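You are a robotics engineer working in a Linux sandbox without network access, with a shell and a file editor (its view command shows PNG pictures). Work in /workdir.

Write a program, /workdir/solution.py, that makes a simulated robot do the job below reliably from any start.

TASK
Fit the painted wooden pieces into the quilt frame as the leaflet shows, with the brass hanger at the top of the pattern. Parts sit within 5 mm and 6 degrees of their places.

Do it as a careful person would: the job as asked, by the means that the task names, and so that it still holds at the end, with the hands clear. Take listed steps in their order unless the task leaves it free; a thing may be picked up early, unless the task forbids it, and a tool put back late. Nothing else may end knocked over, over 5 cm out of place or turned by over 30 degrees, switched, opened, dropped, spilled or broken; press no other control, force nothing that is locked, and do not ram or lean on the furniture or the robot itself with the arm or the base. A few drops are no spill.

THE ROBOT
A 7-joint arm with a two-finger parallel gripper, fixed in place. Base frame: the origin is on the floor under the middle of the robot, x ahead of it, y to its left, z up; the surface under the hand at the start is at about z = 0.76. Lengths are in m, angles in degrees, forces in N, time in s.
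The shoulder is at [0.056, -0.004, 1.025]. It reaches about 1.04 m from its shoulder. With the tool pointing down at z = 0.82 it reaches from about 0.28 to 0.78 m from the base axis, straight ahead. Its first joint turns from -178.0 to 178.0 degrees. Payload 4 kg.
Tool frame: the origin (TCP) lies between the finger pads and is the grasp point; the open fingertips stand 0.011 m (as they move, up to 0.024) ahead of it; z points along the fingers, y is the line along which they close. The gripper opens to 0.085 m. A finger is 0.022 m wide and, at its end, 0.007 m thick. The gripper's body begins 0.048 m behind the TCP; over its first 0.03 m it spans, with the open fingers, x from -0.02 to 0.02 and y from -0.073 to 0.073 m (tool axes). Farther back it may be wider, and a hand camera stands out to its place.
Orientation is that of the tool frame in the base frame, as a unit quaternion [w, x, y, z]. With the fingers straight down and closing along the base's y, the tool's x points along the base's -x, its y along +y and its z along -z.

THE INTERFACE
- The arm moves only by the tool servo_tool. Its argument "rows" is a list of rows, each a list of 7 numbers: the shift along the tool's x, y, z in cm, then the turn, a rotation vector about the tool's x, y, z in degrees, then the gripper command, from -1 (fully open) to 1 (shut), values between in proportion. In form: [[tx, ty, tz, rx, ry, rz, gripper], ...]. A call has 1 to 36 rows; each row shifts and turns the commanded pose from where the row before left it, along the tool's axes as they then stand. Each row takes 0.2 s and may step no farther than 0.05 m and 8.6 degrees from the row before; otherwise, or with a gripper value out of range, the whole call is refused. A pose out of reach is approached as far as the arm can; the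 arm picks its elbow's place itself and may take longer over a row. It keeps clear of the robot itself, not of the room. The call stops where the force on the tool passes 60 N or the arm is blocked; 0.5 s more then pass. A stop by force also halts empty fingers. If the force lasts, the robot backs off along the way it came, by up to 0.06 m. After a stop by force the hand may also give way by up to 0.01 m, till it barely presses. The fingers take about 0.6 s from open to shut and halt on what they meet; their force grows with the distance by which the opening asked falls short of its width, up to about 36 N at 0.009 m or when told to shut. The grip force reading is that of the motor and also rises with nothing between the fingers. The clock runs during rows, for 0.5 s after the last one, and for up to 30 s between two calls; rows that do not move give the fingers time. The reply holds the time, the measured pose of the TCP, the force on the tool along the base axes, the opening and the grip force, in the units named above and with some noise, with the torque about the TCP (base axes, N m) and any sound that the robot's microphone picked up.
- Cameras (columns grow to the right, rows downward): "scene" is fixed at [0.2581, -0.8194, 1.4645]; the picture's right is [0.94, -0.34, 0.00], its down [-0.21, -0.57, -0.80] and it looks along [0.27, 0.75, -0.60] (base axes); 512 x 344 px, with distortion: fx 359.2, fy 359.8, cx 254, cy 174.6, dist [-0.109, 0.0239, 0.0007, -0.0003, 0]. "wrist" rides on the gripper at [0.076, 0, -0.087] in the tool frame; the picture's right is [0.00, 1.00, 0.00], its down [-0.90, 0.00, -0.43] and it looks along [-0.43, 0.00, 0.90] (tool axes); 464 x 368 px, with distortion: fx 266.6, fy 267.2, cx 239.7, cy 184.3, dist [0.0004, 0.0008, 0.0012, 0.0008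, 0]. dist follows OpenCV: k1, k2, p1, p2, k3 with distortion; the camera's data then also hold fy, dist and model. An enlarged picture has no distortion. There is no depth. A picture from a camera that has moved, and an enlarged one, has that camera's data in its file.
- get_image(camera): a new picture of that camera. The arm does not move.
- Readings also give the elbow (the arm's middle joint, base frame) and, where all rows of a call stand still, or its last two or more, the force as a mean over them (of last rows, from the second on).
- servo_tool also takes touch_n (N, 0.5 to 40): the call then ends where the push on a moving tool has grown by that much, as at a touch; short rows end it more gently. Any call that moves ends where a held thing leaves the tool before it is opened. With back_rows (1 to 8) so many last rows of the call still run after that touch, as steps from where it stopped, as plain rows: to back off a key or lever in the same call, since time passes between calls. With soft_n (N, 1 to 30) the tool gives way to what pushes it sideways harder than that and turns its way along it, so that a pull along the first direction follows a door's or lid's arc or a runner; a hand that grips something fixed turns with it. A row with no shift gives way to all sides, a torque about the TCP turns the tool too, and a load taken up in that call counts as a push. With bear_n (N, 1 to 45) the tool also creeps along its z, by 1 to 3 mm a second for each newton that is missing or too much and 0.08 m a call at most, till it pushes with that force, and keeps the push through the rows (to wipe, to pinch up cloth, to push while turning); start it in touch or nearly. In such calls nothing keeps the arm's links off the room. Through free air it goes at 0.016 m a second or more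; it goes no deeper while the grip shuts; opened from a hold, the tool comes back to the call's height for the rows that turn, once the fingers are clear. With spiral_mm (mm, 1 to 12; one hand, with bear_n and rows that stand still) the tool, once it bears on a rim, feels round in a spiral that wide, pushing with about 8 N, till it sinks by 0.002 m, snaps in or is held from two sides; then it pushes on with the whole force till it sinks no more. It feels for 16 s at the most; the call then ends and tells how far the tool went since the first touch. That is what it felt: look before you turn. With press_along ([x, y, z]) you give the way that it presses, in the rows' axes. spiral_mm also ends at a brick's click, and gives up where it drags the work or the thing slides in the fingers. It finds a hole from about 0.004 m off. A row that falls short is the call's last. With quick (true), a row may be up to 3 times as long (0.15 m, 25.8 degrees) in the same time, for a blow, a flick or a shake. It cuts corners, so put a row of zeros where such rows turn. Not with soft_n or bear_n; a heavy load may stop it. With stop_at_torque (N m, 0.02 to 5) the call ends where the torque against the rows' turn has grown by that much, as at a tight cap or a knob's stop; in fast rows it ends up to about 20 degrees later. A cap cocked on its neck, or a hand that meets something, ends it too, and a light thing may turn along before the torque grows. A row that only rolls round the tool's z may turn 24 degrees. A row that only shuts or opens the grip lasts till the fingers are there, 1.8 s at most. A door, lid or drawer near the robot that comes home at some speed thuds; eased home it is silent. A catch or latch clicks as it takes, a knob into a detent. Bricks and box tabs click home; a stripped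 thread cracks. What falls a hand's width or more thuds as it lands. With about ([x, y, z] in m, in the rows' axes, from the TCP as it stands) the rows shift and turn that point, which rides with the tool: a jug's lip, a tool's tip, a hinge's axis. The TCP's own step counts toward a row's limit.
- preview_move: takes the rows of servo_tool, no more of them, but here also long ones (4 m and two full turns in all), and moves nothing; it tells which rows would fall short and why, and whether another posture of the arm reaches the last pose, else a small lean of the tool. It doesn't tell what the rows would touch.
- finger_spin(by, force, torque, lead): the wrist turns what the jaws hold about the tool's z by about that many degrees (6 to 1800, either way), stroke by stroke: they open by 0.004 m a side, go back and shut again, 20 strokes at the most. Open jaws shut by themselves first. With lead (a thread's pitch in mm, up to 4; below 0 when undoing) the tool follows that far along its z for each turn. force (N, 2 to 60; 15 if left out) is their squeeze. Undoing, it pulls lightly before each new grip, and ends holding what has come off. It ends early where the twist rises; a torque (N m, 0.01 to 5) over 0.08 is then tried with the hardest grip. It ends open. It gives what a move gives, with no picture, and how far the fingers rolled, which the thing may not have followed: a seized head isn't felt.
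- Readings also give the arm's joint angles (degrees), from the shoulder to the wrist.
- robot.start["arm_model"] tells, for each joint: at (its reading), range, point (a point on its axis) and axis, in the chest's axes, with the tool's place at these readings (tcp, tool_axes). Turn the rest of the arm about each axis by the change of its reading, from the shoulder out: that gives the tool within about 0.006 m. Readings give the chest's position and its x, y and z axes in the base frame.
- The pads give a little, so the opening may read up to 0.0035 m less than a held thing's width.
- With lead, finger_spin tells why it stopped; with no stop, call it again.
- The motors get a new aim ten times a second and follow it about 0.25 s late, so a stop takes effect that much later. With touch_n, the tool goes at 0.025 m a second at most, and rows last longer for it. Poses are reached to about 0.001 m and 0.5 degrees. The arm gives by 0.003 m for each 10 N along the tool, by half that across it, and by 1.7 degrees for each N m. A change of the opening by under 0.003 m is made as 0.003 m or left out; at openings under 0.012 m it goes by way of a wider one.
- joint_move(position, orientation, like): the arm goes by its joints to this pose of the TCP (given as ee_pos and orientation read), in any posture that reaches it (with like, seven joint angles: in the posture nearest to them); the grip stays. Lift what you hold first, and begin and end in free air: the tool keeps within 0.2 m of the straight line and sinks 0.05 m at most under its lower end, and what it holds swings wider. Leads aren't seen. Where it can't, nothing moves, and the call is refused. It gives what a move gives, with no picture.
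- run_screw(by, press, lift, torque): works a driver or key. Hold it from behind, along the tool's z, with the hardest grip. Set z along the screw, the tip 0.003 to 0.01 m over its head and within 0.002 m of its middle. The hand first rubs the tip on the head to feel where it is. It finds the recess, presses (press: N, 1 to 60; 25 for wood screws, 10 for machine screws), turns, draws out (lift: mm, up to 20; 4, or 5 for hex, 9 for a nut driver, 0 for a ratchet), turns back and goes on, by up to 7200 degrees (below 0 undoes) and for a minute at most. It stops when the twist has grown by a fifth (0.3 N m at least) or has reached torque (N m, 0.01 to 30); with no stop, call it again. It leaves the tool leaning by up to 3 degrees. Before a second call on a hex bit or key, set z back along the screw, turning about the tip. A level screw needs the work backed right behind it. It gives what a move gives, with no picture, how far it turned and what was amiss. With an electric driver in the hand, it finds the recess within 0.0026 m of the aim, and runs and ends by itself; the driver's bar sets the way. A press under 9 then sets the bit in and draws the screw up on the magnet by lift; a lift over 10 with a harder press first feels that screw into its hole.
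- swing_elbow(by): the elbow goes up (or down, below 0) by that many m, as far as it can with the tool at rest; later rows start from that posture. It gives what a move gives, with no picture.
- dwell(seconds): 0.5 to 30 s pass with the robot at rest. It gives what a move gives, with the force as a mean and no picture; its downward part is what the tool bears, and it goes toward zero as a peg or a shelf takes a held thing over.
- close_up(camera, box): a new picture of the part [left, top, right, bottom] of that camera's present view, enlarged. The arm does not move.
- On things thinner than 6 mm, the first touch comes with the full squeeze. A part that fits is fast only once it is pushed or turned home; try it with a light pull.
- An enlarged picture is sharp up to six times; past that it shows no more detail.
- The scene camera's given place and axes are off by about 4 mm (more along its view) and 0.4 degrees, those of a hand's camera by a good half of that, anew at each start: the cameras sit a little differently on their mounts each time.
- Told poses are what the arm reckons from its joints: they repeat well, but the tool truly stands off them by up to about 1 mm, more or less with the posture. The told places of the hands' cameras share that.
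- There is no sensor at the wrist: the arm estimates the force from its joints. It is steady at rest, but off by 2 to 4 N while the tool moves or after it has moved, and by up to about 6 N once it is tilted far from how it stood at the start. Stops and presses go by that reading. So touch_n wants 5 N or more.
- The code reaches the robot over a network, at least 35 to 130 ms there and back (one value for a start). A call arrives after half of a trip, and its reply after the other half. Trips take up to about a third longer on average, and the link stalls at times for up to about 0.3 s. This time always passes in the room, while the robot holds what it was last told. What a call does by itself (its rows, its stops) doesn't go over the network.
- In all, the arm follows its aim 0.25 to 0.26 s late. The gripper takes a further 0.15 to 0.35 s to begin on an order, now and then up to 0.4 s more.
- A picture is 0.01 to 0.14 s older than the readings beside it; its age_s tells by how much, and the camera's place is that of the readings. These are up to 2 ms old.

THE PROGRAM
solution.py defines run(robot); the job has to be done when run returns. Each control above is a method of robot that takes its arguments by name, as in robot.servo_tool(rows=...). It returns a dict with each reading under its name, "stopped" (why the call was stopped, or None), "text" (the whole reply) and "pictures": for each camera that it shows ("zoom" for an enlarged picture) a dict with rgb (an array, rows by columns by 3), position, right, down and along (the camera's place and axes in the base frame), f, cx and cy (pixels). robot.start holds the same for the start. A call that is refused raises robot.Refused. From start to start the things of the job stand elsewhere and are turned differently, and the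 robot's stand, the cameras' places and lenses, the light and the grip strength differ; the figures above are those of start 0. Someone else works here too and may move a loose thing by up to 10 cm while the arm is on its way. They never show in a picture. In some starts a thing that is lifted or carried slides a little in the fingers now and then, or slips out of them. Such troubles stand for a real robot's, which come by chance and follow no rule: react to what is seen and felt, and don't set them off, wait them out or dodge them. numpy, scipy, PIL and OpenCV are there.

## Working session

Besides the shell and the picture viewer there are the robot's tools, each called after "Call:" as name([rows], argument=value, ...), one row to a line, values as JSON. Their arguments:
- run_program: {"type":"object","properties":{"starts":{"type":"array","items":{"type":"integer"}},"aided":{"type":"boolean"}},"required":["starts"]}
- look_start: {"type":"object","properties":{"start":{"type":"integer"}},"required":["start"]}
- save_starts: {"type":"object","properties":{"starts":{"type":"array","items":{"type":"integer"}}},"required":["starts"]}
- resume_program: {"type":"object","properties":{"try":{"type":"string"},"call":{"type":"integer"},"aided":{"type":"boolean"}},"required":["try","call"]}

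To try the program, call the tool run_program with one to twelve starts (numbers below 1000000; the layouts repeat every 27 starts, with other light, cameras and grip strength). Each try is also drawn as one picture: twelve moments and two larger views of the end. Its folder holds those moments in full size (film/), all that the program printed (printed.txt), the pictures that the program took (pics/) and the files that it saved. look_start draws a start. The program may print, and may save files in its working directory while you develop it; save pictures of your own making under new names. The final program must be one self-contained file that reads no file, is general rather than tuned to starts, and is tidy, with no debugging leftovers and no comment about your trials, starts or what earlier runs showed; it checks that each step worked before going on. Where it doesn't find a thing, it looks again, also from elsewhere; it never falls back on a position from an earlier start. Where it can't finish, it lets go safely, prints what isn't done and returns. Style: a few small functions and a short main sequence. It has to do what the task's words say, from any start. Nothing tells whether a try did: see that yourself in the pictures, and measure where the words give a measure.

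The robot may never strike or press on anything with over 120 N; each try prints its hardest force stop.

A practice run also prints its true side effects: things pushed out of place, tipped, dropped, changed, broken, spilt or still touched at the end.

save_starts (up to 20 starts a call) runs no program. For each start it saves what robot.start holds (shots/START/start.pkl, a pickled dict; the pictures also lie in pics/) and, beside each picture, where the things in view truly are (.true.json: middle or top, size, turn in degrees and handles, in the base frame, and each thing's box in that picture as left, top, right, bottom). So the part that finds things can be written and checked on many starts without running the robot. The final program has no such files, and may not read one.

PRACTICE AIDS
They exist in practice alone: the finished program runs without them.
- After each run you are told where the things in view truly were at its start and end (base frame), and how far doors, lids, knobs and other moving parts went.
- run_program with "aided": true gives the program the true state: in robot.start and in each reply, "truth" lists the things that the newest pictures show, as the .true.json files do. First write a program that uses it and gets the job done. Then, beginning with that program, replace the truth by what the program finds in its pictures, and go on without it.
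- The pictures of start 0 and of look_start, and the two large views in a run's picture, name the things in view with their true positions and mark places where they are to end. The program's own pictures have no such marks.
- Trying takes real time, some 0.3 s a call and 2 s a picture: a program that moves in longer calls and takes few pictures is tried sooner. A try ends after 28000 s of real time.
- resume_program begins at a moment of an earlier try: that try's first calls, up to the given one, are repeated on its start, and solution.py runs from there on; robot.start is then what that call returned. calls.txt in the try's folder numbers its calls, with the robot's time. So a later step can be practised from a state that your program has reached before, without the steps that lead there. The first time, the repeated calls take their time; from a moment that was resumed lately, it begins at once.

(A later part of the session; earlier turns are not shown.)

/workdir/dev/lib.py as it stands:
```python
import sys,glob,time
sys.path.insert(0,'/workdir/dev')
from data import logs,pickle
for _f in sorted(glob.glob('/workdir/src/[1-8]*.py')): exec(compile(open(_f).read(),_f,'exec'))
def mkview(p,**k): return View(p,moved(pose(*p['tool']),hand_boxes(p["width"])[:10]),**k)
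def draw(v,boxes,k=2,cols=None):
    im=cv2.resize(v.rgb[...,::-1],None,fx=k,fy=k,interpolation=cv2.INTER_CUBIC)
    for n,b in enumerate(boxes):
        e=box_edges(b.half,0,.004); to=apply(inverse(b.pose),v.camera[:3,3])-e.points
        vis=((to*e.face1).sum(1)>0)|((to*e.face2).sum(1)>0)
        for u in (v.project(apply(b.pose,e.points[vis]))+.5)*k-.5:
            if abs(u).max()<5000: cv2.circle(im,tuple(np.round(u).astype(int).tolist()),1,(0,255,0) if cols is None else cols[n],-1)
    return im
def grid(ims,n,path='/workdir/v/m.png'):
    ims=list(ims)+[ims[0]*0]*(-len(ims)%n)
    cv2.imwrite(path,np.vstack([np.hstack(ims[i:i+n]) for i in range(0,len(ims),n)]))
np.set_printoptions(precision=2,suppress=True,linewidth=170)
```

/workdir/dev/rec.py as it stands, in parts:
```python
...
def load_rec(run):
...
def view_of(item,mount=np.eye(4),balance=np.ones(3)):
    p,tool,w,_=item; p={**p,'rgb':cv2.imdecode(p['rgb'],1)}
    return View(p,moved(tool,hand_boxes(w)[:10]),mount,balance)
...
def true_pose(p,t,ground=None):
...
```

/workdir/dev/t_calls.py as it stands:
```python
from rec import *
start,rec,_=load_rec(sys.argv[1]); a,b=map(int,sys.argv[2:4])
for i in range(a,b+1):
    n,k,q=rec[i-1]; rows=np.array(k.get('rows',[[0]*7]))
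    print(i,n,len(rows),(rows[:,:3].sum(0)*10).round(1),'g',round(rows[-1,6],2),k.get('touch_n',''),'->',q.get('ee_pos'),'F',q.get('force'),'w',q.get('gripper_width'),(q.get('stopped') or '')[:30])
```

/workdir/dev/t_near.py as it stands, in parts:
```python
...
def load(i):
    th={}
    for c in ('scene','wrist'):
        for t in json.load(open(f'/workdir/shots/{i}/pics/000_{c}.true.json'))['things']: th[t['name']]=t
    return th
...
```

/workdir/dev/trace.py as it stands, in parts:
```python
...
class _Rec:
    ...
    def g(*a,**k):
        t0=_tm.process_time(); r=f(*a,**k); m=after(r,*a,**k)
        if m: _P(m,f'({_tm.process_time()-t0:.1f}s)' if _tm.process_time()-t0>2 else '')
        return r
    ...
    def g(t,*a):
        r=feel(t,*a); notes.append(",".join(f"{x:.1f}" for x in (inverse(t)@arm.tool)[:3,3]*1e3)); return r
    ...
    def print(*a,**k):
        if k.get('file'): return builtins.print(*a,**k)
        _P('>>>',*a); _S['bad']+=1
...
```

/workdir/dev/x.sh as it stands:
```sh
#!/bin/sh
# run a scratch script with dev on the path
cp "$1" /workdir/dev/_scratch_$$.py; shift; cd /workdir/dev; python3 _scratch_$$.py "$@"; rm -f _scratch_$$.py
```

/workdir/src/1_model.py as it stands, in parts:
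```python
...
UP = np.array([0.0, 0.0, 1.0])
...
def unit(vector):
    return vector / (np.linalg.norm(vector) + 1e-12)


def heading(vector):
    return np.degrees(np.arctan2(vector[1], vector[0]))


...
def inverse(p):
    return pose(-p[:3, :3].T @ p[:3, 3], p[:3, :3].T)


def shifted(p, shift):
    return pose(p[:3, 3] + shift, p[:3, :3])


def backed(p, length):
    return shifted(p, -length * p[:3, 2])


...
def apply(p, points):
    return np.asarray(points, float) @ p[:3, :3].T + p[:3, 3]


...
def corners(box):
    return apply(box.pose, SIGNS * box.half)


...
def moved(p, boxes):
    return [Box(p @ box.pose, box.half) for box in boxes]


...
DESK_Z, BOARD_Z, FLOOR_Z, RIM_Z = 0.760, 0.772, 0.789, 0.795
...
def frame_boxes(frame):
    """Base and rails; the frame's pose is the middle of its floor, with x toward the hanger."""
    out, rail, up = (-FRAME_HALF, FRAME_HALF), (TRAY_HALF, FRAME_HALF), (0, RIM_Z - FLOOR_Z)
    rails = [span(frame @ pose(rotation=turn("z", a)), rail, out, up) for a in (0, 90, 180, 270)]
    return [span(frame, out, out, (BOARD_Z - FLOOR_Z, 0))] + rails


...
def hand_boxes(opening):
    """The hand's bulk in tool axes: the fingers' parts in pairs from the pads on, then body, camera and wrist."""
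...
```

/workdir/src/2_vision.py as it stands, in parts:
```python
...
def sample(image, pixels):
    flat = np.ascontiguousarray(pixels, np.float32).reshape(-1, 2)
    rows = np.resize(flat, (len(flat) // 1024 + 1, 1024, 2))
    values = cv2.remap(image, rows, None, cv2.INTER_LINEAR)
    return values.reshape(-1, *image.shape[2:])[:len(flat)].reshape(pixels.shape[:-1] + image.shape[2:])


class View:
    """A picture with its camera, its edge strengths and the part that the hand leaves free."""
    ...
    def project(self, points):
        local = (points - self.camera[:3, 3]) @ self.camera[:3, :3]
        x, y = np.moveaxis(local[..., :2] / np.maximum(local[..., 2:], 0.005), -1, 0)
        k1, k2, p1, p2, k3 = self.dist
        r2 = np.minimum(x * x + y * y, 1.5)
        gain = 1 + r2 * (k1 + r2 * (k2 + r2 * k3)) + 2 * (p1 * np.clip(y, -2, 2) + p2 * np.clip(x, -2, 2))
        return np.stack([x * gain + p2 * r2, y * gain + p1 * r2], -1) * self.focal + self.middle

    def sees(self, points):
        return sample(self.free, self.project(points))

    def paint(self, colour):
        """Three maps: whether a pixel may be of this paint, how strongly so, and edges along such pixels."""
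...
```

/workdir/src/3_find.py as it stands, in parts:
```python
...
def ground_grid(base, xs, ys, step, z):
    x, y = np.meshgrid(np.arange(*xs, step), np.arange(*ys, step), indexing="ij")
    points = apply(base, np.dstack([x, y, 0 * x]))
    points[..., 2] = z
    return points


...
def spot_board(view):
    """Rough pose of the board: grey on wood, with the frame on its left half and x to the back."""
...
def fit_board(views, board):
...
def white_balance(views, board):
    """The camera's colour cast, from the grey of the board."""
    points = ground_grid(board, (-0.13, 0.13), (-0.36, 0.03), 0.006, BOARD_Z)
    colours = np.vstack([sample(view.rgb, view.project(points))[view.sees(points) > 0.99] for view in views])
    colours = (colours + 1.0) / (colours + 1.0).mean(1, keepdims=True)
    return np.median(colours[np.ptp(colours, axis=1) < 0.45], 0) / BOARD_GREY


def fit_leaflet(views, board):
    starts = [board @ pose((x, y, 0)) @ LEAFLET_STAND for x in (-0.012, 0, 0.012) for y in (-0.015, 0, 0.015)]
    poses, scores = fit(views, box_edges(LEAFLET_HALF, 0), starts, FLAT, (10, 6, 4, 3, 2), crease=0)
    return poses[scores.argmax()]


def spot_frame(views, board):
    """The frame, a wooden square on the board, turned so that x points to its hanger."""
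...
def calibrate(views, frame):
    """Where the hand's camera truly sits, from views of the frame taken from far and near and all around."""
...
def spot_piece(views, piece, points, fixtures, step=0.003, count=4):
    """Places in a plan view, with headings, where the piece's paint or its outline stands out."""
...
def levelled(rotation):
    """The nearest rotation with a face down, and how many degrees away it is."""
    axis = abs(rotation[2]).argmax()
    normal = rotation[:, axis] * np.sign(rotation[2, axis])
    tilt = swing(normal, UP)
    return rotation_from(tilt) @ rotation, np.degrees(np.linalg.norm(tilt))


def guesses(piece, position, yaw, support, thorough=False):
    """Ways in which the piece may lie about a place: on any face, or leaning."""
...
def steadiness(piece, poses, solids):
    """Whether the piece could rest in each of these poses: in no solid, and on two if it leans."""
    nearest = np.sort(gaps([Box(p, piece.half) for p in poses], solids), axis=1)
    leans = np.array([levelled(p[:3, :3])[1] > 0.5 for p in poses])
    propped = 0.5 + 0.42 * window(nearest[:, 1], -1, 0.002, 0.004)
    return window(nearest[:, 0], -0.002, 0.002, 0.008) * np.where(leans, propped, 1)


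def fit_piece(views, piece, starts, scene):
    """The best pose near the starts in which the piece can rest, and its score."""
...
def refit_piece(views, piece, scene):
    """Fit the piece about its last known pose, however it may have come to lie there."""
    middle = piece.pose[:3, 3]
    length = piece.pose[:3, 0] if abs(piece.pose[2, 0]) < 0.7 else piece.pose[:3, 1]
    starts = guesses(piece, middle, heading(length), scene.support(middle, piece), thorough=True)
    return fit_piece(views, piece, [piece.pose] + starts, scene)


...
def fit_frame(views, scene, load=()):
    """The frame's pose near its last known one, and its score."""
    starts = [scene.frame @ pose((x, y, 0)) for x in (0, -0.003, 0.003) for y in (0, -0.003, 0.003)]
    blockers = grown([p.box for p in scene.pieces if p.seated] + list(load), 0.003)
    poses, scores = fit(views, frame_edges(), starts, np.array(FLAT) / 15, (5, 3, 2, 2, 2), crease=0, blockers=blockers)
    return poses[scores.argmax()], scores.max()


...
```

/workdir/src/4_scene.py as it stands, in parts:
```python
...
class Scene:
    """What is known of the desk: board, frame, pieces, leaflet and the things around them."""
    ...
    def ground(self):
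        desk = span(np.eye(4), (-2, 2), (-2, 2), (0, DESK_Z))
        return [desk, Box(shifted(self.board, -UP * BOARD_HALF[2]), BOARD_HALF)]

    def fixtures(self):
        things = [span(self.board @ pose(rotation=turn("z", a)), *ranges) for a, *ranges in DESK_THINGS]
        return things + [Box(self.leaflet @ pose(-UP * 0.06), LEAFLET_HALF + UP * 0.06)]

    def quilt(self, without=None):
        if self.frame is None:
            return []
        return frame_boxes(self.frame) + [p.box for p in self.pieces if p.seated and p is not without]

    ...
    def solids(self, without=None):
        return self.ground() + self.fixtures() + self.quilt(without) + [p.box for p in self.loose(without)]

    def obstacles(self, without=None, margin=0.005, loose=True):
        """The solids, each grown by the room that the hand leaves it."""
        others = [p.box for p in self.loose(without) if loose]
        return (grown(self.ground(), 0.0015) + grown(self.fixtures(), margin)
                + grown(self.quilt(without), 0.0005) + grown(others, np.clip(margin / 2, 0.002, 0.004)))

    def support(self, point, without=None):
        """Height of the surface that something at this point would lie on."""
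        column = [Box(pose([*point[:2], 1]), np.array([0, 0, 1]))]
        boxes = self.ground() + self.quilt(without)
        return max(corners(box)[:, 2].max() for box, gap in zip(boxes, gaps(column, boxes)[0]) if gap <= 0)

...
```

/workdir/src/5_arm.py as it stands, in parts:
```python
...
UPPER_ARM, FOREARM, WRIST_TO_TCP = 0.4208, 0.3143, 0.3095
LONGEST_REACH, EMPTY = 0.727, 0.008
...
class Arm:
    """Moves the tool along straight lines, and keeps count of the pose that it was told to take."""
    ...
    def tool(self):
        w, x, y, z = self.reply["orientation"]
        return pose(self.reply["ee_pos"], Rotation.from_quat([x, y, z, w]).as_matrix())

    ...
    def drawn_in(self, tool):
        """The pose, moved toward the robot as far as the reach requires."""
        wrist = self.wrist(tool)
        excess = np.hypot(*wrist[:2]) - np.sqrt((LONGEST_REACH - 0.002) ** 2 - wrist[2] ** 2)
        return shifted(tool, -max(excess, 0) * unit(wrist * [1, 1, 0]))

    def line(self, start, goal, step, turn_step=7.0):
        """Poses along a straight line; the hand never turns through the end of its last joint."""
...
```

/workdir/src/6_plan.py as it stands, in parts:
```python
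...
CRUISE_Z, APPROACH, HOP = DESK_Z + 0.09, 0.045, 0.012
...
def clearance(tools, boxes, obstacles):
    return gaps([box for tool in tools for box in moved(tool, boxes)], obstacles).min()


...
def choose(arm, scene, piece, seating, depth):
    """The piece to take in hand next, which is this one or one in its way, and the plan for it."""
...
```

View /workdir/v/m.png

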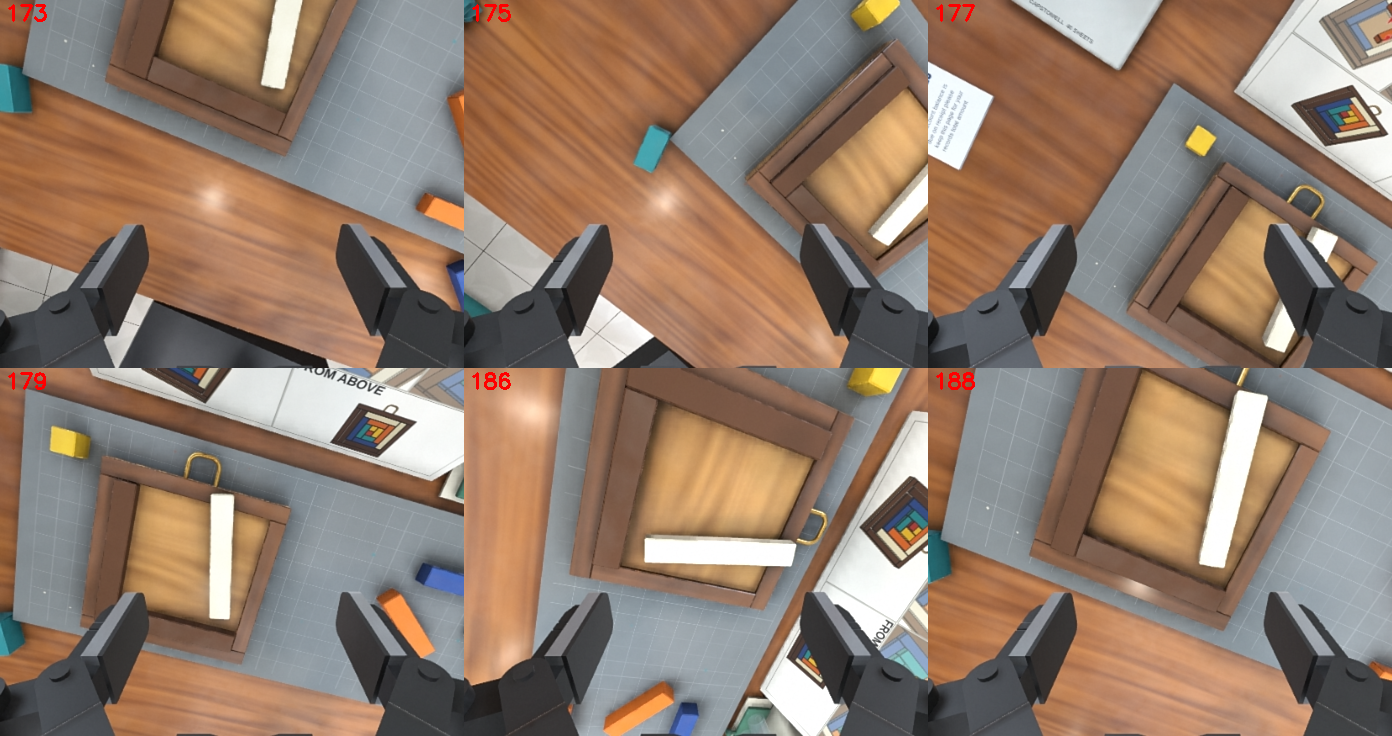

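```bash
cd /workdir && cat >> dev/rec.py <<'E'
def scene_of(run,call):
    """Scene, mount and balance as at a call of a recorded run; poses from the truth."""
    start,rec,out=load_rec(run); ks=sorted(out)
    first=[view_of(out[k]) for k in ks[:11]]
    sc=Scene(spot_board(View(start['pictures']['scene']))); sc.board=fit_board(first[:8],sc.board); bal=white_balance(first[:8],sc.board)
    for v in first: v.balance=bal
    fr,_=spot_frame(first[:8],sc.board); mount=calibrate(first,fr)
    for v in first: v.camera=v.told@mount
    sc.frame=fr; sc.frame=fit_frame(first[8:],sc)[0]; sc.board=fit_board(first[:8],sc.board); sc.leaflet=fit_leaflet(first[:8],sc.board)
    th=out[max(k for k in ks if k<=call)][3]
    for p in sc.pieces:
        if p.name in th:
            p.pose=true_pose(p,th[p.name],sc.ground()+frame_boxes(sc.frame))
            if np.linalg.norm((p.pose-sc.frame@p.place)[:3,3])<.004: p.seated=True; p.pose=sc.frame@p.place
    return sc,(lambda k:view_of(out[k],mount,bal)),out,start,rec
E
cat > /tmp/a.py <<'E'
from rec import *
sc,V,out,start,rec=scene_of('019_start20',191)
views=[V(k) for k in (169,171,173,175,177,179,181,183)]
p=sc.pieces[2]; T=p.pose; print(T[:3,3],heading(T[:3,0]))
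for q in sc.pieces:
    if not q.seated: q.pose=None
area = ground_grid(sc.board, (-0.33, 0.28), (-0.58, 0.58), 0.003, BOARD_Z + 0.01)
for pos,yaw in spot_piece(views,p,area,sc.fixtures()):
    seeing=[v for v in views if v.sees(pos[None])[0]>.5]
    r=fit_piece(seeing,p,guesses(p,pos,yaw,sc.support(pos,p)),sc) if seeing else (T*0,0)
    print(pos*1e3,round(yaw),len(seeing),sc.support(pos,p),r[0][:3,3]*1e3,round(r[1],2))
r=fit_piece(views,p,[T],sc); print('from truth',r[0][:3,3]*1e3,r[1],levelled(r[0][:3,:3])[1],steadiness(p,[T,r[0]],sc.solids(p)))
E
dev/x.sh /tmp/a.py
```

```text
[0.61 0.23 0.8 ] -162.0
[ 638.5  -198.02  782.  ] 103 3 0.7720003956871563 [ 638.47 -200.63  779.  ] 0.37
[486.7  667.73 782.  ] 5 1 0.76 [480.87 670.55 772.85] 0.3
[767.39 235.58 782.  ] 95 3 0.76 [768.91 243.5  783.43] 0.06
[704.3  627.46 782.  ] 125 1 0.76 [692.95 644.31 775.31] 0.01
[441.67 305.09 782.  ] 95 3 0.7720003956871563 [443.23 309.17 794.44] 0.22
[481.28 661.21 782.  ] 13 1 0.76 [480.86 670.55 772.85] 0.3
[448.25 233.39 782.  ] 95 3 0.7720003956871563 [448.91 230.44 779.  ] 0.2
from truth [606.02 234.68 798.78] 0.757942254546974 2.5723786669947977 [0.92 0.92]
```

```bash
cd /workdir && cat > /tmp/a.py <<'E'
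from rec import *
sc,V,out,start,rec=scene_of('019_start20',191)
views=[V(k) for k in (169,171,173,175,177,179,181,183)]
p=sc.pieces[2]
points = ground_grid(sc.board, (-0.33, 0.28), (-0.58, 0.58), 0.003, BOARD_Z + 0.01)
ims=[]
for mode in (0,1):
    if mode:
        z=np.full(points.shape[:2],DESK_Z)
        for box in sc.ground()+sc.quilt():
            ins=(abs(apply(inverse(box.pose),points))<box.half)[...,:2].all(-1); z[ins]=np.maximum(z[ins],corners(box)[:,2].max())
        points[...,2]=cv2.GaussianBlur(z,(0,0),5)+2*p.half[2]
    seen=[v.sees(points) for v in views]
    plan=sum(s[...,None]*sample(v.paint(p.colour),v.project(points)) for s,v in zip(seen,views))/(sum(seen)[...,None]+.01)
    ims.append(np.hstack([plan[::-1,::-1,1],plan[::-1,::-1,2]]))
    print([(np.round(a[:2]*1e3),round(b)) for a,b in spot_piece(views,p,points,sc.fixtures())])
cv2.imwrite('/workdir/v/m.png',cv2.resize(np.vstack(ims)*255,None,fx=1.6,fy=1.6))
E
dev/x.sh /tmp/a.py
```

```text
[(array([ 638., -198.]), 103), (array([487., 668.]), 5), (array([767., 236.]), 95), (array([704., 627.]), 125), (array([442., 305.]), 95), (array([481., 661.]), 13), (array([448., 233.]), 95)]
[(array([605., 236.]), 20), (array([ 638., -198.]), 103), (array([487., 668.]), 5), (array([ 627., -136.]), 103), (array([768., 365.]), 95), (array([445., 299.]), 95)][ WARN:0@2.860] global loadsave.cpp:1063 imwrite_ Unsupported depth image for selected encoder is fallbacked to CV_8U.
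```

View /workdir/v/m.png

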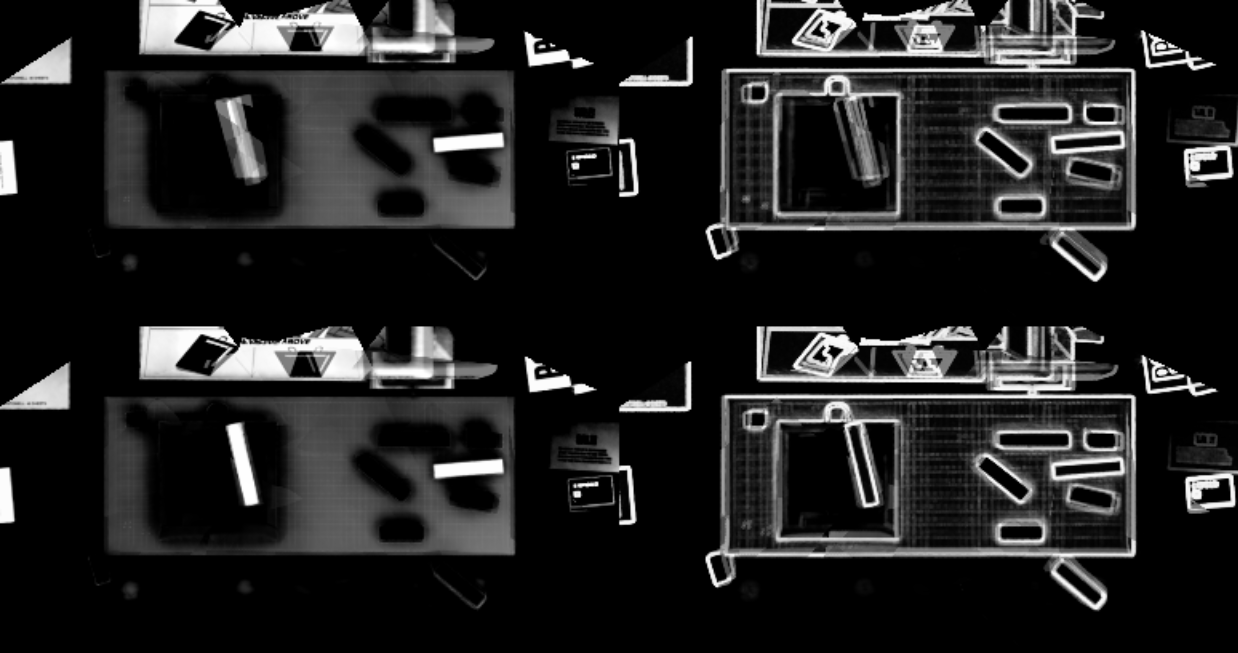

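```bash
cd /workdir; for s in 5 23 13 3 6 11; do echo "== $s"; grep -E ">>>|False|SOUND|drag|none" runs/019_start$s/out.txt | cut -c1-130 | head -14; done; cat > /tmp/a.py <<'E'
from rec import *
for f in sorted(glob.glob('/workdir/runs/01[5-9]*/rec.pkl')):
    start,rec=pickle.load(open(f,'rb'))
    for i,(n,k,q) in enumerate(rec):
        if 'left the tool' in (q.get('stopped') or ''):
            j=max(a for a in range(i) if rec[a][0]=='servo_tool' and rec[a][1]['rows'][0][6]<1)+1
            print(f.split('/')[-2],i+1,'calls after shut',i-j,'dt',round(q['time_s']-rec[j][2]['time_s'],1),'moved',(np.array(q['ee_pos'])-rec[j][2]['ee_pos']).round(3)*1e3)
E
dev/x.sh /tmp/a.py
```

```text
== 5
[ 89  148s] >>> short brown strip: it no longer lies where it was seen
[142  224s]   insert False -0.1,-0.3,-0.6 -0.2,-0.6,-0.6 -0.2,-0.6,-1.0 -0.7,-0.3,-3.3 0.3,-0.4,-0.9
[504  724s] >>> short yellow strip: it has slipped out of the fingers
[532  765s]   insert False 0.3,0.4,0.3 0.3,0.3,0.3 0.3,0.3,-0.3 0.3,0.2,-2.3 -0.2,-0.1,0.4
[614  895s] >>> All pieces are in place.
== 23
[561  817s] >>> All pieces are in place.
== 13
[ 73  127s] >>> short brown strip: it has slipped out of the fingers
[246  362s] >>> long orange strip: it has slipped out of the fingers
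[292  423s] >>> short orange strip: it no longer lies where it was seen
[640  958s] >>> red center block: there is no free way for the hand
[654  988s] >>> red center block: there is no free way for the hand
[699 1067s] >>> red center block: the fingers didn't close on its faces
== 3
[437  669s]   HOME long yellow strip False at_home 0.28 paint 0.96 err[ 1.9 -0.9  0.5] yaw0.3 tilt 0.0/0 
[437  669s] >>> long yellow strip: it isn't seen at its place
[456  708s] >>> short yellow strip: the fingers didn't close on its faces
[471  766s] >>> short yellow strip: it no longer lies where it was seen
[515  868s] >>> short yellow strip: the fingers didn't close on its faces
[526  887s] PLAN short yellow strip: drag w0 lean49 mis0 tw33 by [-6.4 44.5  0. ] (32.1s)
[533  930s] >>> short yellow strip: the fingers didn't come down on its top
[574  999s] >>> short yellow strip: there is no free way for the hand
[676 1158s] >>> All pieces are in place.
== 6
[199  292s]   insert False -0.9,0.2,0.6 0.5,-0.5,-0.1 0.3,-0.3,0.7 0.2,-0.1,-1.5 0.0,1.3,-1.5 0.1,1.0,-4.5 -1.0,0.2,0.2
[232  336s] >>> short blue strip: it has slipped out of the fingers
[313  441s] >>> short orange strip: it has slipped out of the fingers
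[330  466s] >>> short orange strip: it has slipped out of the fingers
[542  778s] >>> short yellow strip: it no longer lies where it was seen
[558  797s] PLAN short yellow strip: drag w0 lean56 mis0 tw30 by [-38.5  23.3   0. ] (18.1s)
[566  829s] >>> short yellow strip: the fingers didn't come down on its top
[601  882s] PLAN short yellow strip: drag w0 lean49 mis0 tw34 by [-38.7  23.    0. ] (20.5s)
[609  916s] >>> short yellow strip: the fingers didn't come down on its top
[734 1112s] >>> All pieces are in place.
== 11
[104  175s]   insert False -0.4,-0.7,-0.1 -0.8,-0.2,-0.9 -0.7,-0.0,-1.5 -1.0,0.2,-4.0 0.4,-0.4,0.1
[114  187s]   insert False 0.3,-0.3,-0.2 -1.4,0.6,-0.9 -1.5,0.6,-1.5 -1.8,0.7,-3.7 0.1,0.3,-0.4
[601  913s] >>> All pieces are in place.
018_start1 41 calls after shut 3 dt 4.3 moved [  68. -148.  104.]
018_start1 165 calls after shut 2 dt 2.8 moved [ 1.  1. 79.]
018_start1 384 calls after shut 3 dt 3.9 moved [17. 76. 81.]
018_start1 544 calls after shut 3 dt 4.1 moved [-3. 79. 81.]
019_start13 73 calls after shut 4 dt 8.8 moved [-93. 254.  44.]
019_start13 246 calls after shut 3 dt 4.2 moved [ 28. 116.  83.]
019_start2 150 calls after shut 3 dt 5.0 moved [ 23. 125.  93.]
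019_start20 126 calls after shut 2 dt 2.8 moved [ 0. -0. 89.]
019_start20 165 calls after shut 3 dt 4.9 moved [ 19. 185. 104.]
019_start5 504 calls after shut 3 dt 5.1 moved [  7. 312.  85.]
019_start6 232 calls after shut 3 dt 6.2 moved [ 24. 300.  88.]
019_start6 313 calls after shut 2 dt 2.7 moved [-1.  0. 91.]
019_start6 330 calls after shut 3 dt 7.1 moved [117. 449. 107.]
```

```bash
cd /workdir && sed -n '/437  669s.*HOME/,/PLAN red/p' runs/019_start3/out.txt | grep -v -E "elbow|frame 0|balance|leaflet|unassigned|search red" | cut -c1-140 | head -48; echo; sed -n '/53[0-9]  7.*refit short yellow/,/PLAN red/p' runs/019_start6/out.txt | grep -v -E "elbow|frame 0|balance|leaflet|unassigned|search red" | cut -c1-140 | head -28
```

```text
[437  669s]   HOME long yellow strip False at_home 0.28 paint 0.96 err[ 1.9 -0.9  0.5] yaw0.3 tilt 0.0/0 
[437  669s] >>> long yellow strip: it isn't seen at its place
[443  676s]   refit long yellow strip x2 0.74 err[0.1 0.  0.5] yaw0.4 tilt 0.0/0 misfit 2.0 
[443  676s]   refit long yellow strip x2 0.74 err[0.1 0.  0.5] yaw0.4 tilt 0.0/0 misfit 2.0 
[443  676s]   HOME long yellow strip True at_home 0.35 paint 0.99 err[ 1.9 -0.9  0.5] yaw0.3 tilt 0.0/0 
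[448  684s]   refit short yellow strip x2 0.72 err[ 0.   0.  -0.1] yaw0.7 tilt 90.0/90 misfit 99.0 
[448  684s] PLAN short yellow strip: lay w26 lean50 mis30 tw-68 -> lean40 left0 (8.1s)
[453  702s]   approach corr [-0.2  0.2 -0.3] err[-0.1  0.1 -0.3] yaw0.5 tilt 89.6/90 j [15, 74, 47, 52, 5, 45, -80] 
[456  708s] >>> short yellow strip: the fingers didn't close on its faces
[467  728s]   refit short yellow strip x2 0.52 err[0.5 0.5 0.3] yaw-15.9 tilt 84.0/90 BAD misfit 99.0 
[467  728s] PLAN short yellow strip: lay w26 lean57 mis35 tw-50 -> lean40 left0 (29.9s)
[471  766s] >>> short yellow strip: it no longer lies where it was seen
[507  827s]   refit short yellow strip x2 0.80 err[ 0.1  0.7 -0.2] yaw25.8 tilt 90.0/90 misfit 99.0 
[507  827s] PLAN short yellow strip: lay w26 lean59 mis35 tw-47 -> lean33 left0 (26.9s)
[512  862s]   approach corr [ 0.1  0.2 -0. ] err[-0.   0.8 -0.2] yaw-12.2 tilt 90.0/90 j [17, 78, 47, 53, 17, 42, -71] 
[515  868s] >>> short yellow strip: the fingers didn't close on its faces
[526  887s]   refit short yellow strip x2 0.71 err[ 0.2  0.1 -0.1] yaw34.2 tilt 90.0/90 misfit 99.0 
[526  887s] PLAN short yellow strip: drag w0 lean49 mis0 tw33 by [-6.4 44.5  0. ] (32.1s)
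[531  925s]   approach corr [ 0.  -0.1  0. ] err[ 0.2 -0.  -0.1] yaw38.1 tilt 90.0/90 j [4, 64, 29, 66, 28, 21, 2] 
[533  930s] >>> short yellow strip: the fingers didn't come down on its top
[565  984s]   refit short yellow strip x2 0.64 err[ 0.2  0.8 -0.2] yaw20.7 tilt 90.0/90 misfit 99.0 
[565  984s] PLAN short yellow strip: lay w26 lean42 mis0 tw-39 -> lean48 left0 
[571  994s]   approach corr [-0.2 -0.1 -0. ] err[ 0.1  0.8 -0.2] yaw17.6 tilt 90.0/90 j [2, 66, 29, 55, 6, 30, -50] 
[574  999s] >>> short yellow strip: there is no free way for the hand
[591 1027s]   refit short yellow strip x2 0.66 err[-0.2 -0.4 -0.6] yaw15.5 tilt 89.9/90 misfit 99.0 
[591 1027s] PLAN short yellow strip: lay w26 lean22 mis0 tw-39 -> lean48 left20 
[596 1037s]   approach corr [-0.1  0.2  0.3] err[-0.3 -0.2 -0.4] yaw-7.5 tilt 89.8/90 j [-57, 55, 25, 67, -9, 43, -34] 
[614 1068s]   refit short yellow strip x2 0.69 err[0.  0.2 0.5] yaw-0.4 tilt 0.0/0 misfit 99.0 
[614 1068s] PLAN short yellow strip: seat w26 lean0 mis0 tw-5 
[619 1075s]   approach corr [-0.1 -0.   0. ] err[-0.1  0.2  0.5] yaw-0.0 tilt 0.0/0 j [-71, 66, 10, 30, -9, 84, -2] 
[625 1086s]   held 0.66 change [0.  0.2 0. ] [-0.  0.  0.] err[0.4 0.  0.5] yaw0.3 tilt 0.3/1 
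[634 1098s]   insert True -0.3,-0.3,-0.2 -0.3,-0.3,-3.1
[640 1105s]   refit short yellow strip x1 0.35 err[ 0.3 -1.2  0.5] yaw-4.0 tilt 4.1/0 misfit 3.5 
[640 1105s]   HOME short yellow strip True at_home 0.38 paint 0.94 err[0.6 0.2 0.5] yaw-0.4 tilt 0.0/0 
[645 1114s]   refit red center block x2 0.69 err[-0.7  0.2 -0. ] yaw-0.6 tilt 0.0/0 misfit 99.0 
[645 1114s] PLAN red center block: seat w26 lean0 mis0 tw-28 

[537  764s]   refit short yellow strip x2 0.63 err[ 0.4  0.4 -0.2] yaw9.1 tilt 90.0/90 misfit 99.0 
[537  764s] PLAN short yellow strip: lay w26 lean50 mis16 tw-49 -> lean40 left0 (6.8s)
[542  778s] >>> short yellow strip: it no longer lies where it was seen
[551  790s]   refit short yellow strip x2 0.01 err[-77.9 -10.3  11.4] yaw4.7 tilt 59.1/90 BAD misfit 99.0 
[551  790s]   search short yellow strip 0.60 0.08 0.05 err[ 0.4  0.2 -0.1] yaw4.1 tilt 90.0/90 
[558  797s]   refit short yellow strip x2 0.80 err[ 0.7  0.4 -0.5] yaw4.3 tilt 89.8/90 misfit 99.0 
[558  797s] PLAN short yellow strip: drag w0 lean56 mis0 tw30 by [-38.5  23.3   0. ] (18.1s)
[564  825s]   approach corr [ 0.  -0.   0.4] err[ 0.6  0.3 -0.1] yaw3.8 tilt 90.0/90 j [51, 80, 23, 29, 36, 53, 4] 
[566  829s] >>> short yellow strip: the fingers didn't come down on its top
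[601  882s]   refit short yellow strip x2 0.80 err[ 0.5  0.6 -0.3] yaw24.7 tilt 89.5/90 misfit 99.0 
[601  882s] PLAN short yellow strip: drag w0 lean49 mis0 tw34 by [-38.7  23.    0. ] (20.5s)
[607  912s]   approach corr [0.3 0.1 0.2] err[ 0.5  0.6 -0.1] yaw4.1 tilt 90.0/90 j [44, 69, 8, 48, 46, 35, -2] 
[609  916s] >>> short yellow strip: the fingers didn't come down on its top
[620  929s]   refit short yellow strip x2 0.86 err[ 0.3  0.2 -0.1] yaw22.9 tilt 90.0/90 misfit 99.0 
[620  929s] PLAN short yellow strip: lay w26 lean58 mis19 tw-44 -> lean33 left0 (14.5s)
[626  952s]   approach corr [ 0. -0.  0.] err[ 0.3 -0.  -0.1] yaw23.0 tilt 90.0/90 j [56, 80, 30, 37, 34, 45, -75] 
[645  982s]   refit short yellow strip x2 0.67 err[0.1 0.2 0.5] yaw-0.1 tilt 0.0/0 misfit 99.0 
[645  982s] PLAN short yellow strip: seat w26 lean0 mis0 tw-36 
[650  988s]   approach corr [ 0.  -0.1 -0. ] err[0.1 0.1 0.5] yaw-0.2 tilt 0.0/0 j [7, 44, 6, 78, -5, 58, -32] 
[656  999s]   held 0.63 change [-0.   0.1  0. ] [ 0.  0. -0.] err[0.1 0.5 0.9] yaw0.3 tilt 0.3/1 
[665 1011s]   insert True -0.2,-0.7,-0.4 -0.2,-0.7,-3.3
[671 1017s]   refit short yellow strip x1 0.28 err[ 0.8 -0.3  0.5] yaw-0.7 tilt 5.6/0 BAD misfit 3.0 
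[671 1017s]   HOME short yellow strip True at_home 0.36 paint 0.94 err[0.1 0.2 0.5] yaw0.2 tilt 0.0/0 
[677 1027s]   refit red center block x2 0.56 err[ 0.5 -0.4 -0.2] yaw-21.0 tilt 90.0/90 misfit 99.0 
[677 1027s] PLAN red center block: lay w26 lean42 mis0 tw-57 -> lean48 left0 
```

```bash
cd /workdir; cat > /tmp/a.py <<'E'
from rec import *
import types
def arm_at(start,rec,call):
    q=[r[2] for r in rec[:call] if 'ee_pos' in r[2]][-1]; a=Arm(types.SimpleNamespace(start=start)); a.reply=q; a.aim=a.tool; return a
def why(arm,tool):
    wrist, fingers = arm.wrist(tool), tool[:3, 2]; length=np.linalg.norm(wrist)
    if length>LONGEST_REACH: return f'far{length:.3f}'
    out, up = wrist / length, unit(UP - wrist * wrist[2] / length ** 2)
    slant = np.arccos((length ** 2 + FOREARM ** 2 - UPPER_ARM ** 2) / (2 * length * FOREARM))
    forearm = np.cos(slant) * out - np.sin(slant) * up; hinge = unit(np.cross(forearm, fingers))
    return np.degrees(np.arccos(np.clip([hinge @ np.cross(up, out), forearm @ fingers, -hinge @ tool[:3, 1]], -1, 1))).round()
def ex(arm,sc,tool,boxes,obst):
    print('at',why(arm,tool),clearance([tool],boxes,obst))
    for back, height, pull in itertools.product((0, 0.06), (0, 0.06), (0, 0.07)):
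        first = arm.drawn_in(backed(tool, back)) if back else tool
        rise = max(CRUISE_Z + height - min(map(underside, moved(first, boxes))), 0)
        way = [tool, first, arm.drawn_in(shifted(first, UP * rise - pull * sc.board[:3, 0]))]
        poses=[p for a,b in zip(way,way[1:]) for p in arm.line(a,b,.012,5)]
        print(back,height,pull,why(arm,way[1]),why(arm,way[2]),all(map(arm.reaches,poses)),round(clearance(poses,boxes,obst),4))
sc,V,out,start,rec=scene_of('019_start13',639); arm=arm_at(start,rec,639); p=sc.pieces[12]; p.pose=refit_piece([V(k) for k in sorted(out) if k<=639][-2:],p,sc)[0]
_,plan=choose(arm,sc,p,True,0); g=plan.grip
ex(arm,sc,arm.tool,hand_boxes(g.opening),sc.obstacles()); ex(arm,sc,backed(g.tool,APPROACH),hand_boxes(g.opening),sc.obstacles())
sc,V,out,start,rec=scene_of('019_start3',574); arm=arm_at(start,rec,574); p=sc.pieces[11]
ex(arm,sc,arm.tool,hand_boxes(arm.opening),sc.obstacles(p))
E
dev/x.sh /tmp/a.py; cd dev; python3 t_calls.py 019_start3 571 580
```

```text
at [80. 38. 85.] 0.04
0 0 0 [80. 38. 85.] [74. 39. 77.] True 0.04
0 0 0.07 [80. 38. 85.] [78. 42. 88.] True 0.04
0 0.06 0 [80. 38. 85.] [65. 42. 66.] True 0.04
0 0.06 0.07 [80. 38. 85.] [69. 44. 76.] True 0.04
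0.06 0 0 [76. 41. 84.] [75. 41. 83.] True 0.04
0.06 0 0.07 [76. 41. 84.] [78. 44. 93.] True 0.04
0.06 0.06 0 [76. 41. 84.] [67. 44. 72.] True 0.04
0.06 0.06 0.07 [76. 41. 84.] [69. 46. 81.] True 0.04
at [ 67.  29. 113.] 0.005329890176743832
0 0 0 [ 67.  29. 113.] [ 58.  32. 103.] True 0.0053
0 0 0.07 [ 67.  29. 113.] [ 73.  27. 119.] True 0.0053
0 0.06 0 [ 67.  29. 113.] [49. 37. 92.] True 0.0053
0 0.06 0.07 [ 67.  29. 113.] [ 59.  30. 104.] True 0.0053
0.06 0 0 [ 66.  31. 114.] [ 64.  32. 112.] True -0.0083
0.06 0 0.07 [ 66.  31. 114.] [ 79.  28. 128.] True -0.0083
0.06 0.06 0 [ 66.  31. 114.] [ 54.  36. 100.] True -0.0083
0.06 0.06 0.07 [ 66.  31. 114.] [ 64.  31. 112.] True -0.0083
at [42. 38. 66.] 0.005677339787383898
0 0 0 [42. 38. 66.] [38. 42. 60.] True 0.0057
0 0 0.07 [42. 38. 66.] [48. 36. 76.] True 0.0057
0 0.06 0 [42. 38. 66.] [33. 49. 54.] True 0.0057
0 0.06 0.07 [42. 38. 66.] [42. 41. 68.] True 0.0057
0.06 0 0 [45. 38. 71.] [43. 39. 69.] True 0.0154
0.06 0 0.07 [45. 38. 71.] [54. 35. 84.] True 0.0154
0.06 0.06 0 [45. 38. 71.] [38. 45. 62.] True 0.0154
0.06 0.06 0.07 [45. 38. 71.] [46. 40. 75.] True 0.0154
571 servo_tool 2 [ 0.2  0.5 13.4] g 0.09  -> [0.8427, -0.2615, 0.8264] F [0.9, -2.0, 0.4] w 0.0387 
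572 servo_tool 7 [-0.1 -0.  31.6] g 0.09 9 -> [0.8561, -0.2777, 0.803] F [0.2, -2.7, -2.2] w 0.0387 
573 servo_tool 3 [0. 0. 0.] g 1.0  -> [0.8561, -0.2777, 0.8029] F [0.2, -2.8, -2.1] w 0.0255 
574 servo_tool 4 [ 8.  -0.  -8.9] g 1.0  -> [0.8568, -0.2775, 0.8152] F [1.3, -3.5, 0.8] w 0.0255 
575 servo_tool 2 [0. 0. 0.] g 1.0  -> [0.8568, -0.2775, 0.8148] F [1.3, -3.5, 0.7] w 0.0255 
576 servo_tool 10 [ -0.   0. -45.] g 1.0 20 -> [0.8367, -0.255, 0.8488] F [1.8, -2.3, -0.7] w 0.0255 
577 servo_tool 3 [ 29.7   0.  -33.3] g 1.0  -> [0.837, -0.2545, 0.8934] F [0.4, -2.8, -1.1] w 0.0255 
578 servo_tool 22 [219.7 636.7 171.4] g 1.0  -> [0.25, -0.6873, 0.8932] F [3.0, 0.5, -1.7] w 0.0255 
579 servo_tool 2 [-22.8   0.7  24. ] g 1.0  -> [0.2494, -0.6862, 0.8599] F [1.6, -0.4, -1.1] w 0.0255 
580 servo_tool 3 [-20.4   0.2  22. ] g 1.0  -> [0.2492, -0.6855, 0.8305] F [1.5, -0.5, -2.6] w 0.0255 
```

```bash
cd /workdir && cat > /tmp/a.py <<'E'
from rec import *
for run,name,a,b in (('019_start5','short brown strip',80,100),('019_start13','short orange strip',283,305),('019_start3','short yellow strip',446,510),('019_start6','short yellow strip',530,560)):
    start,rec,out=load_rec(run); last=None
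    for i in range(a,b):
        for t in rec[i-1][2].get('truth') or []:
            if t['name']==name and t['centre']!=last: last=t['centre']; print(run,i,t['centre'],t['yaw'],t['tilt'],rec[i-1][2].get('ee_pos'))
E
dev/x.sh /tmp/a.py; grep -A6 "no longer" runs/019_start5/out.txt runs/019_start13/out.txt | cut -c17-150
```

```text
019_start5 80 [0.76, -0.209, 0.779] -92.0 0 [0.728, -0.1626, 0.894]
019_start5 88 [0.745, -0.152, 0.779] -92.0 0 [0.763, -0.1019, 0.8376]
019_start5 90 [0.745, -0.15, 0.779] -92.0 0 [0.7629, -0.1021, 0.8377]
019_start13 283 [0.468, -0.101, 0.782] 39.0 0 [0.431, -0.0568, 0.8992]
019_start13 291 [0.52, -0.13, 0.782] 49.0 0 [0.4668, -0.1012, 0.8556]
019_start13 292 [0.527, -0.134, 0.782] 52.0 0 None
019_start13 293 [0.554, -0.149, 0.782] 51.0 0 [0.4668, -0.1012, 0.8557]
019_start3 446 [0.818, -0.285, 0.773] 48.0 90 [0.745, -0.3051, 0.8774]
019_start3 455 [0.823, -0.298, 0.773] 69.0 90 [0.8102, -0.2621, 0.8029]
019_start6 530 [0.768, 0.425, 0.773] 10.0 90 [0.6338, 0.2383, 0.9068]
019_start6 541 [0.839, 0.429, 0.773] 2.0 90 [0.7108, 0.4373, 0.8319]
out.txt:[ 89  148s] >>> short brown strip: it no longer lies where it was seen
out.txt-[ 97  160s]   refit short brown strip x2 0.04 err[ 24.  -57.9  -0. ] yaw-0.2 tilt 0.0/0 BAD misfit 99.0 
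out.txt-[ 97  160s]   search short brown strip 0.66 0.17 0.15 err[ 1.1  0.5 -0. ] yaw0.4 tilt 0.0/0 
out.txt-[101  164s]   refit short brown strip x2 0.68 err[ 0.8  0.2 -0.7] yaw0.2 tilt 0.5/0 misfit 99.0 
out.txt-[101  164s] PLAN short brown strip: lay w26 lean0 mis0 tw-85 -> lean0 left0 
out.txt-[106  174s]   approach corr [0.  0.2 0.3] err[ 1.1  0.3 -0. ] yaw0.3 tilt 0.0/0 j [-2, 66, 19, 35, -17, 80, -79] 
out.txt-[124  200s]   refit short brown strip x2 0.77 err[ 0.9  0.7 -0. ] yaw0.2 tilt 0.0/0 misfit 99.0 

/out.txt:[292  423s] >>> short orange strip: it no longer lies where it was seen
/out.txt-[299  433s]    elbow [-56.9, 21.2, -28.6, 118.8, -13.4, 38.1, 26.6] [0.415, -0.1235, 0.8982]
/out.txt-[300  433s]   refit short orange strip x2 0.01 err[-81.6  50.    0.5] yaw-4.9 tilt 0.0/0 BAD misfit 99.0 
/out.txt-[300  433s]   search short orange strip 0.11 0.09 0.04 err[-131.5  212.4   -3.5] yaw-54.9 tilt 8.2/0 BAD 
/out.txt-[304  439s]    elbow [-47.1, 14.7, -27.7, 102.2, -10.7, 59.2, 21.2] [0.4599, -0.0881, 1.0039]
/out.txt-[307  443s]    elbow [-14.8, 21.1, -29.5, 94.2, -6.4, 60.6, 15.3] [0.495, 0.1388, 1.0047]
/out.txt-[310  447s]    elbow [19.0, 38.7, -24.6, 64.3, -0.1, 71.4, 7.5] [0.5215, 0.3793, 1.0062]
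```

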